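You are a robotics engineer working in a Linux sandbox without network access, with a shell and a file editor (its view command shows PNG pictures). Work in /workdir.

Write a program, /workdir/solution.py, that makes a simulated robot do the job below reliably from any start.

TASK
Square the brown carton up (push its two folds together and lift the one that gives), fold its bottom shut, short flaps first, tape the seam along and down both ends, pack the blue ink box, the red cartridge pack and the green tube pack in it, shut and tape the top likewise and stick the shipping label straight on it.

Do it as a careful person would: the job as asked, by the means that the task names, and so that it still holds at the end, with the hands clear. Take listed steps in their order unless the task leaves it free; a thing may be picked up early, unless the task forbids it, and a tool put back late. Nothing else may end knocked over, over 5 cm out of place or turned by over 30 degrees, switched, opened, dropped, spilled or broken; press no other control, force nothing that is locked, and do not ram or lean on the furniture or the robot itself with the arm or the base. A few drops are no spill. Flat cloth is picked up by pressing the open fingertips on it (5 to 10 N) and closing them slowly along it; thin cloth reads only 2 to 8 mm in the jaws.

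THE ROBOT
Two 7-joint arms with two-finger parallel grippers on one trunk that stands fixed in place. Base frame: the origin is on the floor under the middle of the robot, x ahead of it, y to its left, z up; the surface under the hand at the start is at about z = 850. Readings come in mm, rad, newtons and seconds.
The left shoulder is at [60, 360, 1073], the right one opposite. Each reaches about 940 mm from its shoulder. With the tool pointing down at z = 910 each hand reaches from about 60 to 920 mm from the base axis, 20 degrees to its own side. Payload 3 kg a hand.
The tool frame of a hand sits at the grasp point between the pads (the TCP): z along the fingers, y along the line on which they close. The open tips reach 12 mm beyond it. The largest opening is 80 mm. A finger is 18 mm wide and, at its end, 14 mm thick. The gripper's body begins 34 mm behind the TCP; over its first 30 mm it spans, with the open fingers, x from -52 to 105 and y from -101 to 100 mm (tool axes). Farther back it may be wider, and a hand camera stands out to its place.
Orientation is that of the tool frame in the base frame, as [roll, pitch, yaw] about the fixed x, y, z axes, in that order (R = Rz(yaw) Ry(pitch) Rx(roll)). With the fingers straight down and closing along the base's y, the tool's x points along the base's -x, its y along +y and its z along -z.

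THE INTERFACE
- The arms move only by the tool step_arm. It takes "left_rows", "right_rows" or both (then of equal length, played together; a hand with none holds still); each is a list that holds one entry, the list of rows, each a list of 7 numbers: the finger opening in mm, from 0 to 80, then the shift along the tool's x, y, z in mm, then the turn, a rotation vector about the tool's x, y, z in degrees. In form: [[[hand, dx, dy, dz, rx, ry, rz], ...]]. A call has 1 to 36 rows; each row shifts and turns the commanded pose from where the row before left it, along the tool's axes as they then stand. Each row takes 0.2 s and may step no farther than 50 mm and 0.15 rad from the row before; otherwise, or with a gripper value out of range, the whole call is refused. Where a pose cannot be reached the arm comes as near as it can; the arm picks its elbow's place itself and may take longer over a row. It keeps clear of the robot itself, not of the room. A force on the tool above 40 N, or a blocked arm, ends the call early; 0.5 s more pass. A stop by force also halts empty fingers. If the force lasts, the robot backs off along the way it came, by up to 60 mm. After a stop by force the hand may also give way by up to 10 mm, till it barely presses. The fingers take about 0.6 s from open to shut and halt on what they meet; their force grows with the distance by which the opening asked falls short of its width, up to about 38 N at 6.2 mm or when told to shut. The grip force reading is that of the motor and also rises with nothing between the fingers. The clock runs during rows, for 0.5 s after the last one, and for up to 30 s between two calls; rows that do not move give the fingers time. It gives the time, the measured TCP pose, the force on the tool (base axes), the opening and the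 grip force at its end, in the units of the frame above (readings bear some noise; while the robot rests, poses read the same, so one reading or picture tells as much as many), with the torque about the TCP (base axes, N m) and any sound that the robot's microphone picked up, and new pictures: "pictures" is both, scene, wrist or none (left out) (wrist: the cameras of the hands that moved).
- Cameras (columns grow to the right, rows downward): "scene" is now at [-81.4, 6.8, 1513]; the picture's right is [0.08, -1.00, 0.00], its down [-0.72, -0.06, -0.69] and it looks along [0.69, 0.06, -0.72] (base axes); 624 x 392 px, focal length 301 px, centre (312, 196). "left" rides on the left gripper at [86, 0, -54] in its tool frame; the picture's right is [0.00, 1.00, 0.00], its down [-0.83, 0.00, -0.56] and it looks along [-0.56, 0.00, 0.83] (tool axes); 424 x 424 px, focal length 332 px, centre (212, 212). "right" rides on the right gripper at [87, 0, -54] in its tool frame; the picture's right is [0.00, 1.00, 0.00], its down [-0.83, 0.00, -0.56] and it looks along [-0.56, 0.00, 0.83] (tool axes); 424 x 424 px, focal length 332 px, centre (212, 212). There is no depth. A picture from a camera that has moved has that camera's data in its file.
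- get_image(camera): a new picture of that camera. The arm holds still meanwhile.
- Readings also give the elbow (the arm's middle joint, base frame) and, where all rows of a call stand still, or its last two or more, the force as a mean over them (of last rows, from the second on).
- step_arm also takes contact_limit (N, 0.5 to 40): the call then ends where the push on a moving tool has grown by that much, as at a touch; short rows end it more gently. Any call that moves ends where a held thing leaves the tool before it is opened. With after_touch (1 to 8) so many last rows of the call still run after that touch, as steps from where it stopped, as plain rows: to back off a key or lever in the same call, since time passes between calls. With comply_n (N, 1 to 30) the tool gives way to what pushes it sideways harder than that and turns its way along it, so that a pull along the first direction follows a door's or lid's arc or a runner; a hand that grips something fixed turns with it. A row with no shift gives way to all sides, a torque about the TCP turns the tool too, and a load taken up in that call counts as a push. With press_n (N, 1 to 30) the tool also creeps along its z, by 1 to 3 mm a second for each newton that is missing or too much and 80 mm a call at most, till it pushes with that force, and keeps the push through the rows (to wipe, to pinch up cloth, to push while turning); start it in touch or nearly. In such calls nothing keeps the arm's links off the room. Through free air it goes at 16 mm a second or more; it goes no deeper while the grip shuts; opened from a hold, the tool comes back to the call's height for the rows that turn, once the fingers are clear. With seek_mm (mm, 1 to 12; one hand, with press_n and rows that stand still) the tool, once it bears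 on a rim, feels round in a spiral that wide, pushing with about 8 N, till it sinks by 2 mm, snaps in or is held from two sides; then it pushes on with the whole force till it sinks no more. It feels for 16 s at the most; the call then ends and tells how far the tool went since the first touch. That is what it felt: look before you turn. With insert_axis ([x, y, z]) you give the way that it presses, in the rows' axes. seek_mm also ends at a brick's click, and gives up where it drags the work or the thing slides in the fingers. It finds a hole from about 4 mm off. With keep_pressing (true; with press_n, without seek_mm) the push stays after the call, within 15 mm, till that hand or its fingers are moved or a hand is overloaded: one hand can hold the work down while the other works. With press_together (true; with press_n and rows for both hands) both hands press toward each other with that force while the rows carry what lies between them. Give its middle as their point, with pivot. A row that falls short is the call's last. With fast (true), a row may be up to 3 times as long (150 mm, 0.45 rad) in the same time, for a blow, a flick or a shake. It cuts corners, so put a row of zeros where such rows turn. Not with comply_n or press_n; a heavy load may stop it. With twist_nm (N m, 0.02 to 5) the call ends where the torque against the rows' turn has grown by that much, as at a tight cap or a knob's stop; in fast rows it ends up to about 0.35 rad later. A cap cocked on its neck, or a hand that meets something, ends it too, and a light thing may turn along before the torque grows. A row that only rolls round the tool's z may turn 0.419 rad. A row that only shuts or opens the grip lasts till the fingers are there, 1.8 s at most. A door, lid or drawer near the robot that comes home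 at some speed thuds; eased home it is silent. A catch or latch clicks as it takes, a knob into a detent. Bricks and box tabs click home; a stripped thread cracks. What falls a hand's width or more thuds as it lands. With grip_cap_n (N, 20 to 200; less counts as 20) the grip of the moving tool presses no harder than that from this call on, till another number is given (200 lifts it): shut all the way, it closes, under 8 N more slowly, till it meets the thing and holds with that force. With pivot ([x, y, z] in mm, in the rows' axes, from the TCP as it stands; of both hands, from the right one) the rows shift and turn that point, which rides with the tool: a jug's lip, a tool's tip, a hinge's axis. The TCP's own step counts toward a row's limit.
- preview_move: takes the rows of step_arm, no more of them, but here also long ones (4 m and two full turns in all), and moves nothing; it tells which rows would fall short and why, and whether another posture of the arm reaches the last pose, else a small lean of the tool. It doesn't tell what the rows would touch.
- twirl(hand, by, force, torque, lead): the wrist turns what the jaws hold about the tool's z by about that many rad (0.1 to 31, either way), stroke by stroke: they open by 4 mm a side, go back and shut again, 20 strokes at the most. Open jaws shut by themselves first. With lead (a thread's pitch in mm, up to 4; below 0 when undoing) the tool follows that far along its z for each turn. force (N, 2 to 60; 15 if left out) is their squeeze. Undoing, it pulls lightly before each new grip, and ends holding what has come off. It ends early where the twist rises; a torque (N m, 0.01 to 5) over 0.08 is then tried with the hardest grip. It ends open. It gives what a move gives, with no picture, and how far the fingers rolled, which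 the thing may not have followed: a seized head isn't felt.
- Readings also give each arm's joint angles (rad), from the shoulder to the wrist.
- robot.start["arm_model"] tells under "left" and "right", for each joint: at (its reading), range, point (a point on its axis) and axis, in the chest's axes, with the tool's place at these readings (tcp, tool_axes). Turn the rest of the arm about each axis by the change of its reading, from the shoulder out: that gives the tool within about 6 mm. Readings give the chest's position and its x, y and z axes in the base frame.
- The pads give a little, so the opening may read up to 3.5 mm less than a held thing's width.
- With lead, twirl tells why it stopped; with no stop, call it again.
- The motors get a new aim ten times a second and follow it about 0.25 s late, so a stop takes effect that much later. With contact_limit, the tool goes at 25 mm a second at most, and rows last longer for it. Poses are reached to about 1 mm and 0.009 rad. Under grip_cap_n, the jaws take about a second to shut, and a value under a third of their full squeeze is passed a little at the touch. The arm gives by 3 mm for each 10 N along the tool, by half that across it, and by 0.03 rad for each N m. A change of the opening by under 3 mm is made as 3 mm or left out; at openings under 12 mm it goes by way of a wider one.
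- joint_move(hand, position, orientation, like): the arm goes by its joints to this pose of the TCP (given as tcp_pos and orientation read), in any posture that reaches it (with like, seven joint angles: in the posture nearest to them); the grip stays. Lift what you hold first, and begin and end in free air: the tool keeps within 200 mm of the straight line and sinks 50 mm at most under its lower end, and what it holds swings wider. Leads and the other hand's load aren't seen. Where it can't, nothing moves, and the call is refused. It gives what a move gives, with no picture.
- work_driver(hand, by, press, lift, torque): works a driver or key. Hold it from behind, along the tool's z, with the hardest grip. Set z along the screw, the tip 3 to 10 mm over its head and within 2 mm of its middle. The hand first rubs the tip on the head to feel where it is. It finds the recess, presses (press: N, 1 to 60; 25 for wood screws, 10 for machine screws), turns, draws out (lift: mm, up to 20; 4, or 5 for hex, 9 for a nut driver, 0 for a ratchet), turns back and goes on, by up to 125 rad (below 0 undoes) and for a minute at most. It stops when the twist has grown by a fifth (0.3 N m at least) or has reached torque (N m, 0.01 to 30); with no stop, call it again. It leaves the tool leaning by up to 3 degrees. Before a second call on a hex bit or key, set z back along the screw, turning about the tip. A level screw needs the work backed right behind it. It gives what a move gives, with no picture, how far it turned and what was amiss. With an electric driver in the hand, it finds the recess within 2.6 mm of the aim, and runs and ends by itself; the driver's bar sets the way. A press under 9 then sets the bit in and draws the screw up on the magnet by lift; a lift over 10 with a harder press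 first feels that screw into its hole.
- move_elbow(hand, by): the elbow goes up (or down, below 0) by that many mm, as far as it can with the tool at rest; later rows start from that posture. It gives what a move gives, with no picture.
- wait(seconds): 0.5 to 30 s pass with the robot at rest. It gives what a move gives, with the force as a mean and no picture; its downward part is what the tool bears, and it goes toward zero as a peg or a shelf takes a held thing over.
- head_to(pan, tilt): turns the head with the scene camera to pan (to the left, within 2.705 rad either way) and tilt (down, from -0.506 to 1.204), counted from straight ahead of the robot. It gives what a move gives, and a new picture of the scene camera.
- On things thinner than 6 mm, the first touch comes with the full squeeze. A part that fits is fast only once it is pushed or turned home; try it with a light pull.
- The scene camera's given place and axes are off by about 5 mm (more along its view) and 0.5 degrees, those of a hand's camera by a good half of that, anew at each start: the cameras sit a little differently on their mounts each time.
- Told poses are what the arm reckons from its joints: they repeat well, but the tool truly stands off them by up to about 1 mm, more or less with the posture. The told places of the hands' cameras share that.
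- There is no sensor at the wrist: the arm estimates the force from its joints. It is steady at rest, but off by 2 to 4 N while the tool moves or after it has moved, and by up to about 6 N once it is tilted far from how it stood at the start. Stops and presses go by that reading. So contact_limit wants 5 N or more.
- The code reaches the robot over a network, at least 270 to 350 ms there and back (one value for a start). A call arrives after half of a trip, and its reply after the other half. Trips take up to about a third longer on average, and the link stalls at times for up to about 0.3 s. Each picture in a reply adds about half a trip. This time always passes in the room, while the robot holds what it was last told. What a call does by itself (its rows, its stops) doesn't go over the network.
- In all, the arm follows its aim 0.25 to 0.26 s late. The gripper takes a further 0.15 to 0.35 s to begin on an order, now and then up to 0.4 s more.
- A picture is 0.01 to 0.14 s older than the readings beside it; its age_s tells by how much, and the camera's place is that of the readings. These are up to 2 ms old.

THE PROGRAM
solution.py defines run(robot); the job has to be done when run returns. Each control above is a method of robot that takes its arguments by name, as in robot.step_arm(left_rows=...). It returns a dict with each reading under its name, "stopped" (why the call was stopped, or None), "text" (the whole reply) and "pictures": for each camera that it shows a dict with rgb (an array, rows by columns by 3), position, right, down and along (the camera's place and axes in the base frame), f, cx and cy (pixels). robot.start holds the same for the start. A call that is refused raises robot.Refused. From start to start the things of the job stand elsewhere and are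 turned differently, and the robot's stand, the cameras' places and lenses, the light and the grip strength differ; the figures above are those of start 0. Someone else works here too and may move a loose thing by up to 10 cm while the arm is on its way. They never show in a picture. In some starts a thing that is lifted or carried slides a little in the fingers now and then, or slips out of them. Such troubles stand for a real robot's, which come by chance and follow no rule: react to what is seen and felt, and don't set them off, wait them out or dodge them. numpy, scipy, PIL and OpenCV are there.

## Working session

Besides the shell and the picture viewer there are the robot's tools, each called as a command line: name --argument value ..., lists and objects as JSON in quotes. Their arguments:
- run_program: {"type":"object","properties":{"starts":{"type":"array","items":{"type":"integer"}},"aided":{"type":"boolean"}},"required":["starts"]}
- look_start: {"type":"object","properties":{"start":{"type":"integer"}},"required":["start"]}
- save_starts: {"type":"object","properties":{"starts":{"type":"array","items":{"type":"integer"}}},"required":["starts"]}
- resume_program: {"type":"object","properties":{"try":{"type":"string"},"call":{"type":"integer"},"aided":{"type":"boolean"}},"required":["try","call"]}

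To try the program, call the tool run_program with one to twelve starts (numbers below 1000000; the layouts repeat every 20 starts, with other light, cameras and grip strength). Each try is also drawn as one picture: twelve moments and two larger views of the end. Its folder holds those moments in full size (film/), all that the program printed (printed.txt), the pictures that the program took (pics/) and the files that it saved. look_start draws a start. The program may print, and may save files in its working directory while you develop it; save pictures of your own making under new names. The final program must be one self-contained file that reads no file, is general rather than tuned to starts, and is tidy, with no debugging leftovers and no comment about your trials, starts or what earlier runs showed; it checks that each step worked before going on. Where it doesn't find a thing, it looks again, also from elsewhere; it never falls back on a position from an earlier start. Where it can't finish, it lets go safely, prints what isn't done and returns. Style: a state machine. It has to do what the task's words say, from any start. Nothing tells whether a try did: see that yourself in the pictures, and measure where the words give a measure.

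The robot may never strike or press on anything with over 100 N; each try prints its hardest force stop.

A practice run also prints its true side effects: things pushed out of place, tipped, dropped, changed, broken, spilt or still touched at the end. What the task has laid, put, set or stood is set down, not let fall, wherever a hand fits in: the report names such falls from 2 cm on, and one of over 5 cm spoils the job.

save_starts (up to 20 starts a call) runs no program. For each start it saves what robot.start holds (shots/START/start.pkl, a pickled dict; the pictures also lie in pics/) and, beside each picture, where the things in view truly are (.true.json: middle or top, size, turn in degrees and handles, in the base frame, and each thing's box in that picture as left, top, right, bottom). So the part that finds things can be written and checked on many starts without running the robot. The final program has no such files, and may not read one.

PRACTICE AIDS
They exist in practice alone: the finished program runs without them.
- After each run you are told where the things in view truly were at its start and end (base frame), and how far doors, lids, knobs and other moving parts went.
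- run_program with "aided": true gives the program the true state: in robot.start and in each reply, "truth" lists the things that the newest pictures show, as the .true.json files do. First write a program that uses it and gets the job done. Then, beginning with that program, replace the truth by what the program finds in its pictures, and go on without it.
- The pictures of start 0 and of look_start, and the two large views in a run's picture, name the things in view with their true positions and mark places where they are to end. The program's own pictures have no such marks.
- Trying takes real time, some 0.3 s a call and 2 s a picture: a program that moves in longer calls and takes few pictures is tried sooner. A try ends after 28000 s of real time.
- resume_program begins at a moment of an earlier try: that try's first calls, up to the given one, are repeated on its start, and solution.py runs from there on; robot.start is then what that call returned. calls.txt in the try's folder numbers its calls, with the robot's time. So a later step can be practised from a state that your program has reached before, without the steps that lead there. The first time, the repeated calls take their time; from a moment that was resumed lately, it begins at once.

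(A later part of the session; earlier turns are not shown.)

```bash
cd /workdir && sed -n 1,290p dev/p_job.py
```

```text
# --------------------------------------------------------------------------- the job

class Job:
    """A state machine: each state is a method that does one step, checks it and names the next state."""

    def __init__(self, robot):
        self.arms = Arms(robot)
        self.cameras = Cameras(self.arms)
        self.bench = Bench()
        self.rim = RIM_BOTTOM
        self.unpacked = list(PACKS)
        self.taped = False
        self.grip = self.gun_home = self.gun_rest = self.pack_rest = self.pinch = None
        self.retry, self.setbacks = self.look_around, 0
        self.undone = ["square the carton up", "shut and tape its bottom", *(f"pack the {name}" for name in PACKS),
                       "shut and tape its top", "stick the label on"]

    # ---- looking

    def survey(self, *needed):
        """Find the things on the table with the arms out of the way; turn the head for what is missing."""
        self.arms.park()
        missing = set(self.bench.things)
        for pan, tilt in ((0.0, 0.8), (0.4, 0.85), (-0.4, 0.85), (0.0, 0.6)):
            self.arms.call("head_to", pan=pan, tilt=tilt)
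            view = self.cameras.look("scene")
            if self.bench.table is None:
                self.bench.table = view.table()
            for name in sorted(missing):
                pose = view.find(self.bench.things[name].shape, self.bench.things[name].yaws)
                if pose is not None:
                    x, y, yaw = spot(pose)
                    self.bench.where[name] = on_table(x, y, wrap(yaw, 180) if name == CARTON else yaw)
                    missing.remove(name)
            if not missing & set(needed):
                return
        raise Trouble("not found: " + ", ".join(sorted(missing & set(needed))))

    def sight(self, name, stance, least=0.6, forms=()):
        """Measure a thing's pose with the hand cameras, from a stance that follows it if it has moved.

        Of several forms that it may have, the one that fits best is kept.
        """
        forms = forms or [self.bench.things[name]]
        for _ in range(4):
            guess = self.bench.where[name]
            self.travel({hand: [in_reach(hand, guess @ pose)] for hand, pose in stance.items()}, 80)
            views = [self.cameras.look(hand) for hand in stance]
            fits = [(form, [(view, view.fit(form.shape, guess, 16)) for view in views]) for form in forms]
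            form, seen = max(fits, key=lambda f: sum(view.score(f[0].shape, pose) for view, pose in f[1]))
            self.matches = [view.match(form.shape, pose) for view, pose in seen]    # DBG
            if min(view.match(form.shape, pose) for view, pose in seen) < least:
                self.survey(name)
                continue
            pose = blend(seen[0][1], seen[-1][1], 0.5)
            self.bench.things[name], self.bench.where[name] = form, pose
            if close(pose, guess, 30, 15):
                return pose
        raise Trouble(f"the {name} does not show clearly")

    def travel(self, goals, opening=None):
        """Go up, across and down to the start of each path, then along it."""
        ways = {}
        for hand, path in goals.items():
            start, end = self.arms.aim[hand], path[0]
            ways[hand] = [in_reach(hand, pose) for pose in (raised(start, end[2, 3]), raised(end, min(start[2, 3], 1090)))] + path
        self.arms.move(ways, opening=opening, settle=2)

    def sight_lying_carton(self):
        return self.sight(CARTON, hands_looking(190, 150, 4, -15), forms=LYING_CARTONS)

    def sight_carton(self, *forms):
        yaw = spot(self.bench.where[CARTON])[2]
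        stance = {hand: rz(np.clip(yaw, -20, 20) - yaw) @ pose for hand, pose in hands_looking(200, self.rim + 175, 10).items()}
        return self.sight(CARTON, stance, forms=forms)

    # ---- squaring up

    def look_around(self):
        self.survey(*THINGS)
        return self.make_room

    def make_room(self):
        """Slide the flat carton under the fingertips till both folds are free."""
        for _ in range(3):
            start = self.sight_lying_carton()
            goal = place_for_squaring(self.bench)
            if close(start, goal, 1, 1) or self.bench.things[CARTON] is not LYING_CARTONS[0]:
                break

            def resting(height):
                return hands_looking(105, height + 12, 0)

            self.travel(paths(start, [resting(120), resting(22)]), 16)
            self.arms.move(paths(start, [resting(5.5)]), 2)
            self.arms.move(paths(goal, [resting(5.5)]), 8, settle=1)
            self.arms.move(paths(goal, [resting(20), resting(60)]), 10)
        return self.square_up

    def square_up(self):
        """Push the folds together, lift the upper one, stand the tube up and bend it past square."""
        flat = self.sight_lying_carton()
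        ajar = self.bench.things[CARTON].angle
        stand = place_for_standing(self.bench)

        def play(keys, count):
            keys = [key for pair in zip(keys, keys[1:]) for key in steps(*pair, count)]
            self.arms.move({hand: [blend(flat, stand, share) @ hands_at_folds(lift, max(angle, ajar), *rest)[hand]
                                   for share, lift, angle, *rest in keys] for hand in HANDS}, settle=1)

        self.travel(paths(flat, [hands_at_folds(lift, ajar, squeeze=-8) for lift in (110, 55)]), 16)
        self.arms.move(paths(flat, [hands_at_folds(0, ajar, squeeze=-7)]), 5, contact_limit=15)
        self.arms.move(paths(flat, [hands_at_folds(0, ajar)]), 3)
        play(OPENING_KEYS, 5)
        view = self.cameras.look(RIGHT)
        log('   NOTE opened', [int(view.score(form.shape, flat) / 1000) for form in LYING_CARTONS])    # DBG
        if max(LYING_CARTONS, key=lambda form: view.score(form.shape, flat)).angle < 20:
            raise Trouble("the fold has not come up")
        play(STANDING_KEYS, 10)
        self.arms.move({hand: [at(0, 20 * SIDE[hand], 170) @ self.arms.aim[hand]] for hand in HANDS})
        self.bench.things[CARTON] = carton_thing(RIM_BOTTOM)
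        self.bench.where[CARTON] = stand @ STOOD_UP
        return self.done(self.set_for_taping)

    def set_for_taping(self):
        """Lift the carton between both hands to where it can be shut and taped."""
        start = self.sight_carton()
        goal = place_for_taping(self.bench, self.rim)
        if not close(start, goal, 1, 1):
            self.travel(paths(start, [hands_at_flanks(self.rim, 125, 155), hands_at_flanks(self.rim, 110)]), 80)
            self.arms.move(paths(start, [hands_at_flanks(self.rim, 90), hands_at_flanks(self.rim, 76)]), 4)
            self.arms.move({hand: [blend(start, goal, share) @ hands_at_flanks(self.rim, 76, 3)[hand]
                                   for share in np.linspace(0, 1, 14)] for hand in HANDS}, 15)
            self.arms.move(paths(goal, [hands_at_flanks(self.rim, 76), hands_at_flanks(self.rim, 90)]), 4)
            self.arms.move(paths(goal, [hands_at_flanks(self.rim, 130, 155)]))
            self.bench.where[CARTON] = goal
        return self.fold_short_flaps

    # ---- shutting and taping

    def creases(self):
        return self.bench.where[CARTON] @ at(z=self.rim)

    def work(self, stances, step=40.0, **options):
        self.arms.move(paths(self.creases(), stances), step, **options)

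    def fold_short_flaps(self):
        """Fold both short flaps in; the left hand stays on them.

        The fingers stroke down each flap as it folds, which keeps the light carton from sliding away.
        """
        self.arms.park()
        self.sight_carton()
        self.travel(paths(self.creases(), [{**at_far_flap(128, 124, 12), **at_near_flap(138, 104)}]))
        self.work([{**at_far_flap(128, 72, 12), **at_near_flap(138, 72)}], 15)
        self.work([{**at_far_flap(*on_flap(END, np.interp(share, (0, 0.4, 1), (72, 60, 66)), 90 * share), 12 - 12 * share),
                    **at_near_flap(*on_flap(END, max(58, 72 - 40 * share), min(112 * share, 93), 5 - 3.4 * share))}
                   for share in np.linspace(0, 1, 18)], 7)
        self.work([at_near_flap(65, 19), at_near_flap(135, 49), at_near_flap(135, 74, -170)])
        return self.fold_long_flaps

    def fold_long_flaps(self):
        """Fold the right long flap and then the left one; the left hand stays on the seam."""
        for hand in (RIGHT, LEFT):
            self.arms.rise([hand], TABLE + self.rim + 120, 25)
            self.work([at_long_flap(hand, 130, 110), at_long_flap(hand, 125, 75)], opening=80)
            self.work([at_long_flap(hand, *on_flap(FLANK, np.interp(angle, (-12, 57), (72, 50)), angle))
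                       for angle in range(-18, 91, 6)] + [at_long_flap(hand, 26.6, -1)], 7)
            self.retry = self.inspect_seam
        self.work([at_long_flap(LEFT, 28, 15), at_long_flap(LEFT, 60, 70), astride_seam(45, 85)], 25, opening=50)
        self.work([astride_seam(42, 50)] + [astride_seam(*on_flap(FLANK, 52, angle)) for angle in steps(42, 90, 8)]
                  + [astride_seam(25, -1), astride_seam(25, -3.5)], 7)
        self.work([at_long_flap(RIGHT, 26.6, 15), at_long_flap(RIGHT, 70, 50)], 20)
        self.sight(CARTON, {RIGHT: hands_looking(220, self.rim + 110, 15, 20)[RIGHT]}, 0.5, self.shut_or_ajar())
        if self.bench.things[CARTON].angle < 90:
            raise Trouble("the long flaps are not down")
        return self.take_gun

    def shut_or_ajar(self):
        return carton_thing(self.rim, 90, 90), carton_thing(self.rim, 50, 90)

    def grasp_gun(self, grip):
        self.grip = grip
        handle = self.bench.where[GUN] @ grip
        self.arms.move({RIGHT: [handle @ at(z=-36)]}, opening=50)
        self.arms.move({RIGHT: [handle]}, 5, settle=1, contact_limit=15)
        self.arms.grip(RIGHT, 0)
        if not self.holds_gun():
            raise Trouble("the tape gun's handle is not in the fingers")

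    def slide_gun(self, place):
        self.grasp_gun(SHALLOW_GRIP)
        self.arms.move({RIGHT: [place @ self.grip]}, 5, settle=1)
        self.arms.grip(RIGHT, 50)
        self.bench.where[GUN] = place
        return self.sight(GUN, ABOVE_GUN)

    def pick_gun(self):
        """Take the gun well down its handle; where the hand cannot get at that, slide the gun aside first."""
        self.arms.park([RIGHT])
        home = gun = self.sight(GUN, ABOVE_GUN)
        place = place_for_gun(self.bench, home)
        if not close(place, home, 1, 1):
            gun = self.slide_gun(place)
        self.grasp_gun(DEEP_GRIP)
        if self.gun_rest is None:
            self.gun_home, self.gun_rest = home, gun
        self.arms.move({RIGHT: [in_reach(RIGHT, at(z=height) @ gun @ self.grip) for height in (4, 12, 26, 45, 100)]}, 25)

    def holds_gun(self):
        return 17 < self.arms.gap(RIGHT) < 36

    def gauge_gun(self):
        """See whether the handle has slid in the fingers, and allow for that."""
        rear, front = placed(inv(self.arms.pose(RIGHT)), self.cameras.look(RIGHT).bar(22))
        slope = (front[2] - rear[2]) / (rear[0] - front[0])
        grip = at(*GUN_GRIP) @ DOWN @ ry(-0.4 - bearing((1, slope))) @ at(z=-11.8 - rear[2] - slope * rear[0])
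        log('   NOTE gun', self.arms.reading['right_gripper_force'], gun_truth(), placed(inv(grip), ROLLER) - placed(inv(self.grip), ROLLER))    # DBG
        if np.linalg.norm(placed(inv(grip), ROLLER) - placed(inv(self.grip), ROLLER)) > 7:
            self.grip = grip

    def take_gun(self):
        self.pick_gun()
        self.work([{RIGHT: gun_at(100, 45, 0, -170) @ self.grip}], 30, settle=2)
        self.gauge_gun()
        if apart(self.grip, DOWN)[1] > 9:
            raise Trouble("the tape gun has turned in the fingers")
        if self.arms.aim[LEFT][2, 3] > TABLE + self.rim + 30:
            raise Trouble("the seam is no longer held")
        return self.tape

    def roll(self, keys, step=5.0):
        """Take the roller through places, each given as along, height and tilt."""
        way = [key for a, b in zip(keys, keys[1:]) for key in steps(a, b, 1 + int(abs(a[2] - b[2]) // 4))]
        self.work([{RIGHT: gun_at(*key) @ self.grip} for key in [keys[0]] + way], step, settle=1)
        if self.arms.gap(RIGHT) > 25:
            raise Trouble("the tape gun has caught on something")

    def bear(self, *tries):
        """Try ways of pressing the roller on, each harder than the last, till the tape is heard to run."""
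        rips = self.arms.heard.count("rip")
        for keys in tries:
            self.roll(keys, 30)
            if self.arms.heard.count("rip") > rips:
                self.borne += f'{np.array(keys[-1][:2])}'    # DBG
                return keys[-1]
        raise Trouble("the tape does not take hold")

    def dab(self, clear, height, tilt):
        """Press the tape onto an end wall; briskly, since the handle slowly gives way in the fingers."""
        self.roll([(clear, height + 5, tilt)], 8)
        return self.bear(*([(clear, height + 5, tilt)] * 2 + [(clear - np.sign(clear) * depth, height, tilt)]
                           for depth in (13, 19, 25, 30)))

    def tape(self):
        """Run the gun up the far end, along the seam and down the near end, and cut the tape off there."""
        self.borne = ''    # DBG
        self.roll([(142, 35, 12), (138, -38, 20)], 25)
        self.dab(131, -44, 20)
        self.arms.heard = ""
        self.roll([(131, -38, 20)], 8)
        self.dab(131, -14, 20)
        self.roll([(129, -6, 20), (128, 16, 14), (112, 24, 10), (98, 21, 8)], 8)
        top = self.bear(*([(98, height, 8)] for height in np.arange(19.5, 4, -1.5)))[1] - 1.5
        self.roll([(98, top, 8), (10, top, 5)])
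        self.arms.rise([LEFT], TABLE + self.rim + 40, 10)
        self.work([astride_seam(40, 50, -100), astride_seam(150, 60, -100), at_long_flap(LEFT, 100, 50, -10, 55),
                   at_long_flap(LEFT, 58, 15, -10, 55)], 25)
        self.work([at_long_flap(LEFT, 58, -4, -10, 55)], 3, opening=80)
        self.roll([(10, top, 5), (-40, top, -20), (-103, top - 2, -46), (-107, top + 8, -48), (-124, top + 8, -51),
                   (-135, 4, -54)])
        self.dab(-133, -17, -54)
        self.roll([(-133, -18, -54)], 8)
        near, low, _ = self.dab(-133, -44, -54)
        log('   NOTE heard', self.borne, self.arms.heard.count('rip'), self.arms.heard.count('snap'))    # DBG
        whole, self.arms.heard = "snap" not in self.arms.heard, ""
        for tilt in range(-46, -33, 2):
            self.roll([(near, low, tilt)] * 2)
            if "snap" in self.arms.heard:
                self.taped = whole
                break
        log('   NOTE cut', tilt, self.arms.heard)    # DBG
        self.roll([(-145, low, tilt)])
        self.roll([(-145, low, tilt), (-150, 60, -15)], 25)
        return self.return_gun

    def lay_gun_down(self):
        self.gauge_gun()
        rest = self.gun_rest @ self.grip
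        self.arms.move({RIGHT: [in_reach(RIGHT, at(z=height) @ rest) for height in (110, 25)]}, 30)
```

```bash
cd /workdir && sed -n 290,520p dev/p_job.py
```

```text
        self.arms.move({RIGHT: [in_reach(RIGHT, at(z=height) @ rest) for height in (110, 25)]}, 30)
        self.arms.move({RIGHT: [rest]}, 4, settle=1)
        self.arms.grip(RIGHT, 50)
        self.bench.where[GUN], self.gun_rest = self.gun_rest, None
        if not close(self.bench.where[GUN] @ GUN_MIDDLE, self.gun_home @ GUN_MIDDLE, 22, 12):
            self.sight(GUN, ABOVE_GUN)
            self.slide_gun(self.gun_home)

    def return_gun(self):
        self.work([{RIGHT: gun_at(0, 60, 0, -190) @ self.grip}])
        self.lay_gun_down()
        self.arms.park()
        return self.inspect_seam

    def inspect_seam(self):
        """The flaps must stay down by themselves, with tape all along the seam."""
        self.sight_carton(carton_thing(self.rim, 90, 90))
        covered = self.cameras.look(RIGHT).share("tape", [block((-104, 104), (-10, 10), (HALF_BOARD,))], self.creases())
        self.travel(paths(self.bench.where[CARTON] @ rz(-50), [hands_looking(200, self.rim + 90, -5)]))    # DBG
        snap('ends', LEFT, RIGHT, 'scene')    # DBG
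        self.travel(paths(self.bench.where[CARTON], [hands_looking(200, self.rim + 175, 10)]))    # DBG
        taped, self.taped = self.taped, False
        if not taped or covered < 0.9:
            return self.again(self.fold_long_flaps, "the seam is not taped")
        return self.done(self.turn_over if self.rim == RIM_BOTTOM else self.peel_label)

    # ---- packing

    def turn_over(self):
        start = self.sight_carton()
        goal = place_for_packing(self.bench)

        def play(keys, count, step=40.0):
            keys = [key for pair in zip(keys, keys[1:]) for key in steps(*pair, count)]
            self.arms.move({hand: [blend(start, goal, key[0]) @ hands_turning(*key[1:])[hand] for key in keys]
                            for hand in HANDS}, step)

        self.travel(paths(start, [hands_turning(115, 150, 0, 45), hands_turning(90, 0, 0, 45)]), 80)
        self.arms.move(paths(start, [hands_turning(74, 0, 0, 45)]), 3)
        play([(0, 74, 0, 0, 45), (0, 74, 117, 0, 60), (1, 74, 117, 60, 90), (1, 74, 117, 120, 90),
              (1, 74, 117, 180, 112), (1, 74, 8, 180, 112)], 11)
        play([(1, 74, 8, 180, 112), (1, 74, -3, 180, 112), (1, 90, -3, 180, 112), (1, 120, 150, 180, 112)], 4)
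        self.rim = RIM_TOP
        self.bench.things[CARTON], self.bench.where[CARTON] = carton_thing(RIM_TOP), goal
        self.retry = self.spread_flaps
        self.arms.park()
        return self.spread_flaps

    def spread_flaps(self):
        """Bend the long flaps outward, out of the packing hand's way."""
        self.sight_carton()
        self.work([within_long_flaps(90, 130), within_long_flaps(62, 100)])
        self.work([within_long_flaps(62, 60)]
                  + [within_long_flaps(*on_flap(FLANK, 60, -angle, -HALF_BOARD)) for angle in range(0, 73, 6)], 8)
        self.work([within_long_flaps(115, 50), within_long_flaps(115, 130)], 20)
        self.bench.things[CARTON] = SPREAD_CARTON
        self.sight_carton()
        self.arms.park()
        return self.take_pack

    def take_pack(self):
        self.retry = self.take_pack
        name = self.unpacked[0]
        width = PACKS[name][1]
        place = self.bench.where[name]
        grip = on_pack(name, self.sight(name, {LEFT: inv(place) @ at(z=95) @ on_pack(name, place) @ ry(-8)}, 0.1))
        opening = cheapest((width + 22, width + 14, width + 8), lambda gap: -gap,
                           lambda gap: self.bench.crowding(hand_points(grip, gap), 6, name))
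        self.arms.move({LEFT: [at(z=30) @ grip]}, opening=opening, settle=1)
        self.arms.move({LEFT: [grip]}, 5, settle=1, contact_limit=15)
        self.arms.grip(LEFT, 0)
        if abs(self.arms.gap(LEFT) - width + 1) > 4:
            raise Trouble(f"the {name} is not in the fingers")
        self.pack_rest = grip
        snap('pack0', LEFT)    # DBG
        self.arms.move({LEFT: [at(z=height) @ grip for height in (10, 30, 230)]})
        return self.stow_pack

    def stow_pack(self):
        """The blue box goes across the far end, the red pack in the middle and the green one on that."""
        name = self.unpacked[0]
        along, height, roll = {BLUE: (16, 50, 14), RED: (0, 34, 0), GREEN: (0, 60, 0)}[name]
        self.work([in_carton(along, 260, roll)], settle=2)
        snap('pack1', LEFT)    # DBG
        self.work([in_carton(along, height + 15, roll)], 10)
        self.work([in_carton(along, height, roll)], 4, settle=1)
        self.arms.grip(LEFT, PACKS[name][1] + 10)
        self.pack_rest = None
        if name == BLUE:
            self.work([in_carton(along, 85, roll), in_carton(-along, 85, -roll)], 10)
            self.arms.grip(LEFT, 0)
            self.work([in_carton(-along, 48, -roll), in_carton(0, 45)], 6)
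            for opening in (20, 35, 50, 65, 80):
                self.work([in_carton(0, 45)], opening=opening)
            along = roll = 0
        self.work([in_carton(along, 260, roll)], 15, settle=2)
        snap('pack2', LEFT)    # DBG
        self.unpacked.pop(0)
        del self.bench.things[name], self.bench.where[name]
        return self.done(self.take_pack if self.unpacked else self.raise_flaps)

    def raise_flaps(self):
        """Bend the long flaps back till they stand nearly upright by themselves."""
        self.arms.park()
        self.sight_carton()
        self.work([outside_long_flaps(175, 110), outside_long_flaps(150, 38)])
        self.work([outside_long_flaps(*on_flap(FLANK, 50, angle)) for angle in range(-51, -8, 6)], 7)
        self.work([outside_long_flaps(100, 60), outside_long_flaps(150, 120)], 20)
        self.bench.things[CARTON] = carton_thing(RIM_TOP, -9)
        return self.set_for_taping

    # ---- the label

    def peel_label(self):
        """Lift the label's free end with the lower finger, pinch it and peel the label off its feeder."""
        place = self.bench.where[LABEL]
        x, y, _ = spot(place)
        far = np.hypot(x - 60, y + 360) > 740
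        view = on_table(x, y, bearing((x - 60, y + 360))) @ (at(-60, 0, 205) @ lean(0, 15) if far else at(0, 0, 205) @ DOWN)
        label = self.sight(LABEL, {RIGHT: inv(place) @ view}, 0.5)
        yaw, side, joints = grip_on_label(self.arms, label)
        log('  label grip', yaw, side, np.round(joints, 2).tolist())    # DBG
        self.pinch = yaw, side

        def pose(x, z):
            return label @ at(x, 0, z) @ pinching(40, *self.pinch)

        self.arms.rise([RIGHT], 1130)
        self.arms.swing(RIGHT, pose(-52, 180), joints)
        self.arms.move({RIGHT: [pose(-52, 63)]}, 30, opening=40)
        self.arms.move({RIGHT: [pose(-19, 61), pose(-19, 75)]}, 5, settle=2)
        self.arms.grip(RIGHT, 0)
        snap('label0', RIGHT)    # DBG
        self.arms.move({RIGHT: [pose(-14, 96), pose(8, 140)]}, 4)
        self.arms.move({RIGHT: [pose(8, 210)]}, 10, settle=2)
        snap('label1', RIGHT)    # DBG
        return self.stick_label

    def stick_label(self):
        """Set the hanging edge on the carton, lay the label down from it, let go and press it on."""
        def pose(angle, radius=75.0):
            return at(50 - radius * cos(angle), -25, HALF_BOARD + radius * sin(angle)) @ pinching(45, *self.pinch)

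        self.work([{RIGHT: pose(60, 130)}], 25, settle=2)
        snap('label2', RIGHT, LEFT)    # DBG
        self.work([{RIGHT: pose(59, 85)}], 15)
        self.work([{RIGHT: pose(angle)} for angle in (59, 59, 59, 52, 45, 38, 30, 22, 15, 8, 2)], 4, settle=2)
        normal = np.array([sin(45), 0, cos(45)])
        self.work([{RIGHT: at(*8 * normal) @ pose(2)}], 3, opening=16, settle=4)
        self.work([{RIGHT: at(*up * normal) @ pose(2) @ at(z=-back)} for up, back in ((5, 12), (2, 30), (2, 60))], 3)
        self.arms.park()
        return self.press_label

    def press_label(self):
        def pose(along, height):
            return {RIGHT: at(along, -25, height + 12) @ DOWN}

        self.travel(paths(self.creases(), [pose(0, 130)]), 80)
        snap('label3', RIGHT, LEFT)    # DBG
        for along in (31, -7, -45):
            self.work([pose(along, 25)], opening=24)
            self.work([pose(along, 6), pose(along, 3), pose(along, 0), pose(along, 0)], 4)
            self.work([pose(along, 25)], 8)
        self.travel(paths(self.creases(), [pose(0, 130)]), 80)
        snap('label4', RIGHT)    # DBG
        self.arms.park()
        return self.done(None)

    # ---- going on, trying again and giving up

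    def done(self, state):
        """One part of the job is done; the next begins with that state."""
        self.undone.pop(0)
        self.retry, self.setbacks = state, 0
        return state

    def again(self, state, why):
        print(f"Could not yet {self.undone[0]}: {why}.")
        log('AGAIN', why)    # DBG
        self.setbacks += 1
        return state if self.setbacks <= 4 else self.give_up

    def let_go(self):
        """Put back what is in the fingers, and take both hands clear."""
        if self.gun_rest is not None and self.holds_gun():
            along = placed(inv(self.creases()) @ self.arms.aim[RIGHT] @ inv(self.grip), ROLLER)[0]
            clear = at(np.sign(along) * 20, 0, 90) @ self.arms.aim[RIGHT]
            self.arms.move({RIGHT: [clear, at(y=min(0, -230 - clear[1, 3])) @ clear]}, 15)
            self.lay_gun_down()
        if self.pack_rest is not None and self.arms.gap(LEFT) > 20:
            self.arms.rise([LEFT], 1110, 15)
            self.travel({LEFT: [at(z=25) @ self.pack_rest]})
            self.arms.move({LEFT: [at(z=3) @ self.pack_rest]}, 4, settle=1)
            self.arms.grip(LEFT, self.arms.gap(LEFT) + 10)
        self.pack_rest = None
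        self.arms.park()

    def recover(self):
        self.let_go()
        self.survey()
        if self.gun_rest is not None:
            self.pick_gun()
            self.lay_gun_down()
            self.arms.park()
        return self.retry

    def give_up(self):
        try:
            self.let_go()
        except Trouble as trouble:
            print(f"Could not take the hands clear: {trouble}.")

    def run(self, state):
        while state:
            try:
                state = state()
            except Trouble as trouble:
                state = self.again(self.recover, trouble)
        print("Not done: " + ", ".join(self.undone) + "." if self.undone else "The job is done.")


def run(robot):
    job = Job(robot)
    job.run(job.look_around)
```

```bash
cd /workdir && cat dev/p_geo.py dev/p_vis.py dev/p_things.py
```

```text
"""Erect, tape, pack, seal and label a carton with two arms.

Lengths are in mm and angles in degrees.  Poses are 4 x 4 matrices in the base frame.
"""
import collections
import functools
import itertools

import cv2
import numpy as np
from scipy.spatial.transform import Rotation

LEFT, RIGHT = HANDS = ("left", "right")
SIDE = {LEFT: 1, RIGHT: -1}
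TABLE = 850.0


class Trouble(Exception):
    """A step did not go as it should."""


# --------------------------------------------------------------------------- geometry

inv = np.linalg.inv


def at(x=0.0, y=0.0, z=0.0):
    pose = np.eye(4)
    pose[:3, 3] = x, y, z
    return pose


def about(axis, angle):
    i, j = (axis + 1) % 3, (axis + 2) % 3
    pose = np.eye(4)
    pose[i, i] = pose[j, j] = cos(angle)
    pose[j, i], pose[i, j] = sin(angle), -sin(angle)
    return pose


def rx(angle):
    return about(0, angle)


def ry(angle):
    return about(1, angle)


def rz(angle):
    return about(2, angle)


def sin(angle):
    return np.sin(np.radians(angle))


def cos(angle):
    return np.cos(np.radians(angle))


def wrap(angle, period=360.0):
    return (angle + period / 2) % period - period / 2


def bearing(vector):
    return float(np.degrees(np.arctan2(vector[1], vector[0])))


def on_table(x, y, yaw):
    return at(x, y, TABLE) @ rz(yaw)


def raised(pose, height):
    return at(z=max(0.0, height - pose[2, 3])) @ pose


def spot(pose):
    """The x, y and yaw of a pose."""
    return np.array([pose[0, 3], pose[1, 3], bearing(pose[:, 0])])


def placed(pose, points):
    return np.asarray(points, float) @ pose[:3, :3].T + pose[:3, 3]


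def turn_between(a, b):
    """The rotation vector, in a's axes and in degrees, that turns a into b."""
    return np.degrees(Rotation.from_matrix(a[:3, :3].T @ b[:3, :3]).as_rotvec())


def apart(a, b):
    """The distance and the angle between two poses."""
    return np.linalg.norm(a[:3, 3] - b[:3, 3]), np.linalg.norm(turn_between(a, b))


def close(a, b, distance, angle):
    d, t = apart(a, b)
    return d <= distance and t <= angle


def blend(a, b, share):
    pose = at(*(a[:3, 3] + share * (b[:3, 3] - a[:3, 3])))
    pose[:3, :3] = a[:3, :3] @ Rotation.from_rotvec(np.radians(share * turn_between(a, b))).as_matrix()
    return pose


def steps(start, end, count):
    """Evenly spaced values after start, up to and with end."""
    return list(np.linspace(start, end, count + 1)[1:])


def lean(heading, tilt):
    """Fingers tilted from straight down toward a heading, the camera behind them."""
    return rz(heading) @ ry(180 - tilt)


def block(xs, ys, zs):
    return np.array(list(itertools.product(xs, ys, zs)), float)


def cloud(*spans):
    """Points 25 mm apart at most throughout a box."""
    return block(*(np.linspace(low, high, 2 + int(abs(high - low) // 25)) for low, high in spans))


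def drum(x, y, radius, zs):
    return np.array([(x + radius * cos(a), y + radius * sin(a), z) for a in range(0, 360, 15) for z in zs])


def inside(polygon, point):
    """How far a point lies within the polygon, seen from above."""
    return cv2.pointPolygonTest(polygon, (float(point[0]), float(point[1])), True)


# --------------------------------------------------------------------------- vision

TABLE_HUE = np.array([-0.18, -0.24])    # log(red / green), log(blue / green)
FINGERTIPS = np.array([0.0, 29.2, 100.6])    # in a hand camera's axes
PAD_SPAN = 76.0


class View:
    """A picture, sorted into colours, in which the outlines of known shapes are fitted.

    A shape is a list of layers, each a colour and the convex parts that show in it.
    """

    def __init__(self, picture, cast=(0.0, 0.0), offset=(0.0, 0.0, 0.0)):
        self.axes = np.array([picture["right"], picture["down"], picture["along"]], float)
        self.eye = np.array(picture["position"], float) + offset @ self.axes
        self.focal = picture["f"]
        self.middle = np.array([picture["cx"], picture["cy"]]) - 0.5
        self.rgb = rgb = cv2.GaussianBlur(np.asarray(picture["rgb"], np.float32), (0, 0), 0.7)
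        logs = np.log(rgb + 6)
        self.hue = logs[..., [0, 2]] - logs[..., [1]] - np.float32(cast)
        self.light = rgb.max(axis=2)
        r, b = self.hue[..., 0], self.hue[..., 1]
        lit = self.light > 16
        self.masks = {
            "table": lit & (r < -0.05) & (r > -0.42) & (b < -0.03) & (b > -0.5),
            "card": lit & (r > 0.02) & (r < 0.72) & (b < -0.24) & (r - b > 0.42),
            "gun": lit & (r > 0.5) & (b < -0.06) & (r + b > 0.3),
            "red": lit & (r > 0.45) & (b > -0.06),
            "green": lit & (r < -0.4) & (b < -0.35),
            "blue": lit & (r < -0.2) & (b > 0.12) & (b - r > 0.5),
        }
        coloured = np.any(list(self.masks.values()), axis=0)
        self.masks["tape"] = self.masks["card"] & (r - b > 0.95)
        ground = self.masks["table"].astype(np.float32)
        overall = ((ground * self.light).sum() + 120) / (ground.sum() + 1)
        level = (cv2.blur(ground * self.light, (101, 101)) + 0.1 * overall) / (cv2.blur(ground, (101, 101)) + 0.1)
        self.masks["white"] = ~coloured & (self.light > level)
        for printed in ("red", "green", "blue", "white"):
            solid = cv2.morphologyEx(self.masks[printed].astype(np.uint8), cv2.MORPH_CLOSE, np.ones((7, 7)))
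            self.masks[printed] = cv2.morphologyEx(solid, cv2.MORPH_OPEN, np.ones((3, 3))) > 0
        self.masks["dark"] = ~self.masks["white"] & (~coloured | (self.light < 0.55 * level))
        self.weights = {}

    def cast(self):
        """How far this camera's colours are off, judged by the table top."""
        ground = self.hue[self.masks["table"] & (self.light > 60)]
        return np.median(ground, axis=0) - TABLE_HUE if len(ground) > 15000 else None

    def offset(self):
        """How far a hand camera sits off its told place, judged by the open fingertips."""
        zoom, top, width = 3, 275, 130
        tips = []
        for half in (self.light[top:, :width], self.light[top:, :-width - 1:-1]):
            shade = np.sqrt(cv2.resize(half, None, fx=zoom, fy=zoom, interpolation=cv2.INTER_CUBIC).clip(0, 130))
            down, inward = np.gradient(cv2.GaussianBlur(shade, (0, 0), zoom))
            front = np.roll(cv2.blur(-down, (20 * zoom, 1)), 20 * zoom, axis=1).clip(0)
            pad = np.roll(cv2.blur(inward, (1, 10 * zoom)), -26 * zoom, axis=0).clip(0)
            tips.append(np.array(np.unravel_index(np.argmax(front * pad), shade.shape)) / zoom)
        (row_a, in_a), (row_b, in_b) = tips
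        seen = np.array([(in_a - in_b) / 2, top + (row_a + row_b) / 2 - self.middle[1], self.focal])
        offset = FINGERTIPS - seen * PAD_SPAN / (self.light.shape[1] - in_a - in_b)
        return offset if abs(row_a - row_b) < 8 and np.abs(offset).max() < 12 else None

    def bar(self, width):
        """Two points along a red bar of that width which the camera's own hand holds."""
        rows = np.arange(0, 261, 4)
        reddening = np.gradient(cv2.GaussianBlur(self.hue[..., 0].clip(-0.1, 0.35), (0, 0), 4), axis=1)
        sharpness = np.linalg.norm(np.gradient(cv2.GaussianBlur(np.sqrt(self.rgb), (0, 0), 0.7), axis=1), axis=2)
        edges, spans = reddening * np.sqrt(sharpness), 0
        halves = np.array(list(itertools.product(range(40, 210), range(15, 110))))
        for side in (-1, 1):
            columns = np.round(self.middle[0] + side * np.linspace(*halves.T, len(rows))).astype(int)
            spans = spans + halves[np.argmin(side * edges[rows[:, None], columns].sum(axis=0))]
        return [self.eye + (0, row - self.middle[1], self.focal) @ self.axes * width / span
                for row, span in zip(rows[[0, -1]], spans)]

    def pixels(self, points):
        seen = (np.asarray(points, float) - self.eye) @ self.axes.T
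        return self.middle + self.focal * seen[..., :2] / np.maximum(seen[..., 2:], 5.0)

    def point(self, pixel, z):
        ray = np.append((np.asarray(pixel) - self.middle) / self.focal, 1.0) @ self.axes
        return self.eye + ray * (z - self.eye[2]) / min(ray[2], -1e-3)

    def outline(self, parts, pose):
        canvas = np.zeros(self.light.shape, np.uint8)
        for part in parts:
            corners = np.round(self.pixels(placed(pose, part)) * 16).astype(np.int32)
            cv2.fillConvexPoly(canvas, cv2.convexHull(corners), 1, shift=4)
        return canvas

    def weight(self, colour):
        """1 where the colour shows, -1 on the background, about 0 on what may stand in front."""
        if colour not in self.weights:
            other = np.where(self.masks["table"] | self.masks["card"] | (colour in ("white", "dark")), -1.0, -0.1)
            if colour in ("red", "green", "blue", "dark"):
                other[self.masks["white"]] = 0.3    # print and glare
            self.weights[colour] = np.where(self.masks[colour], 1.0, other).astype(np.float32)
        return self.weights[colour]

    def score(self, shape, pose):
        total = 0.0
        for colour, parts in shape:
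            area = self.outline(parts, pose)
            total += cv2.mean(self.weight(colour), area)[0] * cv2.countNonZero(area)
        return total

    def share(self, colour, parts, pose):
        """The share of the parts' outline that has the colour."""
        area = self.outline(parts, pose) > 0
        return float(self.masks[colour][area].mean()) if area.sum() > 5 else 0.0

    def match(self, shape, pose):
        """From -1 to 1: how well the shape shows at the pose."""
        area = sum(cv2.countNonZero(self.outline(parts, pose)) for _, parts in shape)
        return self.score(shape, pose) / max(area, 50)

    def table(self):
        """The corners of the table top, as far as it shows."""
        ground = cv2.morphologyEx(self.masks["table"].astype(np.uint8), cv2.MORPH_OPEN, np.ones((7, 7)))
        patches, _ = cv2.findContours(ground, cv2.RETR_EXTERNAL, cv2.CHAIN_APPROX_SIMPLE)
        if not patches:
            raise Trouble("the table is not in sight")
        largest = max(map(cv2.contourArea, patches))
        corners = cv2.convexHull(np.vstack([p for p in patches if cv2.contourArea(p) > 0.01 * largest]))
        return np.array([self.point(corner, TABLE)[:2] for corner in corners[:, 0]], np.float32)

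    def find(self, shape, yaws):
        """The best pose of the shape anywhere on the table, or None."""
        colour, parts = shape[0]
        middle = np.mean([part.mean(axis=0) for part in parts], axis=0)
        blobs = cv2.morphologyEx(self.masks[colour].astype(np.uint8), cv2.MORPH_OPEN, np.ones((2, 2)))
        _, _, stats, centres = cv2.connectedComponentsWithStats(blobs)
        table = self.table()
        found = []
        for area, centre in zip(stats[1:, cv2.CC_STAT_AREA], centres[1:]):
            x, y, _ = self.point(centre, TABLE + middle[2])
            seeds = [on_table(x, y, yaw) @ at(-middle[0], -middle[1]) for yaw in yaws]
            expected = cv2.countNonZero(self.outline(parts, seeds[0]))
            if 0.15 * expected < area < 2.5 * expected and inside(table, (x, y)) > -40:
                found += [self.fit(shape, seed, 16, 2) for seed in seeds]
        found = [pose for pose in found if inside(table, pose[:, 3]) > -40]
        if not found:
            return None
        pose = self.fit(shape, max(found, key=lambda p: self.match(shape, p)), 2)
        return pose if self.match(shape, pose) > 0.3 else None

    def fit(self, shape, pose, first=8.0, last=0.25, free=(0, 1, 5)):
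        """Nudge the pose till the shape fits best.

        free names the ways it may go: 0 to 2 shift it along its own axes, 3 to 5 turn it about them.
        """
        size = max(np.linalg.norm(part, axis=1).max() for _, parts in shape for part in parts)
        moves = sorted((m for m in itertools.product((-1, 0, 1), repeat=len(free)) if any(m)), key=np.count_nonzero)
        best, step = self.score(shape, pose), first
        while step >= last:
            for move in moves:
                nudge = np.zeros(6)
                nudge[list(free)] = step * np.array(move)
                a, b, c = nudge[3:] * 75 / size
                trial = pose @ at(*nudge[:3]) @ rx(a) @ ry(b) @ rz(c)
                worth = self.score(shape, trial)
                if worth > best:
                    best, pose = worth, trial
                    moves.insert(0, moves.pop(moves.index(move)))
                    break
            else:
                step /= 2
        return pose


# --------------------------------------------------------------------------- the things of the job

# shape: what the cameras see.  solids: the room it takes, each as x, y, half length, half width,
# corner radius and height.  yaws: the turns from which a search starts.  angle: how far it is folded.
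Thing = collections.namedtuple("Thing", "shape solids yaws angle", defaults=[0.0])

CARTON, GUN, LABEL, LEAFLET = "carton", "tape gun", "shipping label", "leaflet"
BLUE, RED, GREEN = "blue ink box", "red cartridge pack", "green tube pack"
PACKS = {BLUE: (128, 44, 44), RED: (95, 55, 34), GREEN: (105, 52, 26)}

END, FLANK = 111.6, 76.6        # from the carton's middle to the creases of its short and long flaps
HALF_BOARD = 1.6
FLAP = 76.0
RIM_BOTTOM, RIM_TOP = 182.0, 107.6      # height of the upper creases, bottom up and top up
ROLLER, GUN_GRIP = np.array([235.0, -33.0, 29.0]), np.array([57.0, 0.0, 29.0])    # in the gun's frame
GUN_MIDDLE = at(90)


def pack_thing(name):
    length, width, height = PACKS[name]
    box = block((-length / 2, length / 2), (-width / 2, width / 2), (0, height))
    return Thing([(name.split()[0], [box])], [(0, 0, length / 2, width / 2, 0, height)], (0, 45, 90, 135))


@functools.cache
def carton_thing(rim, long_flaps=0.0, short_flaps=0.0):
    """The squared carton, x along its seam; the upper flaps lean inward by the given angles."""
    parts = [block((1 - END, END - 1), (1 - FLANK, FLANK - 1), (3,))] if rim == RIM_TOP else []
    for turn in (0, 90, 180, 270):
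        out, half, top, angle = (FLANK, END, rim, long_flaps) if turn % 180 else (END, FLANK, rim - 4, short_flaps)
        crease = rz(turn) @ at(out - 1, 0, top)
        parts.append(placed(crease, block((0,), (1 - half, half - 1), (3 - top, 0))))
        parts.append(placed(crease @ ry(-angle), block((0,), (2 - half, half - 2), (0, FLAP - 1))))
    room = (0, 0, END, FLANK - FLAP * sin(min(long_flaps, 0)), HALF_BOARD, rim + FLAP)
    return Thing([("card", parts)], [room], (0, 45, 90, 135), long_flaps)


def lying_carton(angle):
    """The carton on its side with its walls at that angle to each other, the lower fold to the left."""
    skew, top = 75 * cos(angle), 4.5 + 150 * sin(angle)
    corners = (skew + 110, 3), (skew + 110, 8), (110 - skew, top), (-110 - skew, top), (skew - 110, 3)
    parts = [np.array([(x, y * size, z) for x in (-half, half) for y, z in corners]) for half, size in ((129, 0.984), (50, 1.005))]
    return Thing([("card", parts)], [(0, 0, 129, 111 + skew, 0, top + 2)], (-45, 0, 45, 90), angle)


LYING_CARTONS = [lying_carton(angle) for angle in (2, 9, 16, 23, 30, 37)]
SPREAD_CARTON = carton_thing(RIM_TOP, -34)

THINGS = {
    CARTON: LYING_CARTONS[0],
    # x from the handle toward the roller
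    GUN: Thing([("gun", [block((-60, 67), (-11, 11), (13, 45)), drum(125, 25, 38, (58,))])],
               [(4, 0, 64, 11, 0, 45), (126, 25, 0, 0, 55, 58), (212, -22, 36, 24, 0, 58)], range(0, 360, 45)),
    # on its feeder, x from the free end inward
    LABEL: Thing([("white", [block((-57, 57), (-38, 38), (75,))]), ("dark", [block((-28, 85), (-54, 54), (0, 72))])],
                 [(26, 0, 59, 60, 0, 75), (0, 0, 57, 38, 0, 75)], range(0, 360, 45)),
    # x from its foot backward
    LEAFLET: Thing([("white", [placed(ry(27), block((0,), (-210, 210), (0, 297)))])],
                   [(97 + back, 0, 97, 210, 0, top) for back, top in ((0, 70), (30, 130), (60, 265))], (-40, 0, 40)),
    **{name: pack_thing(name) for name in PACKS},
}
```

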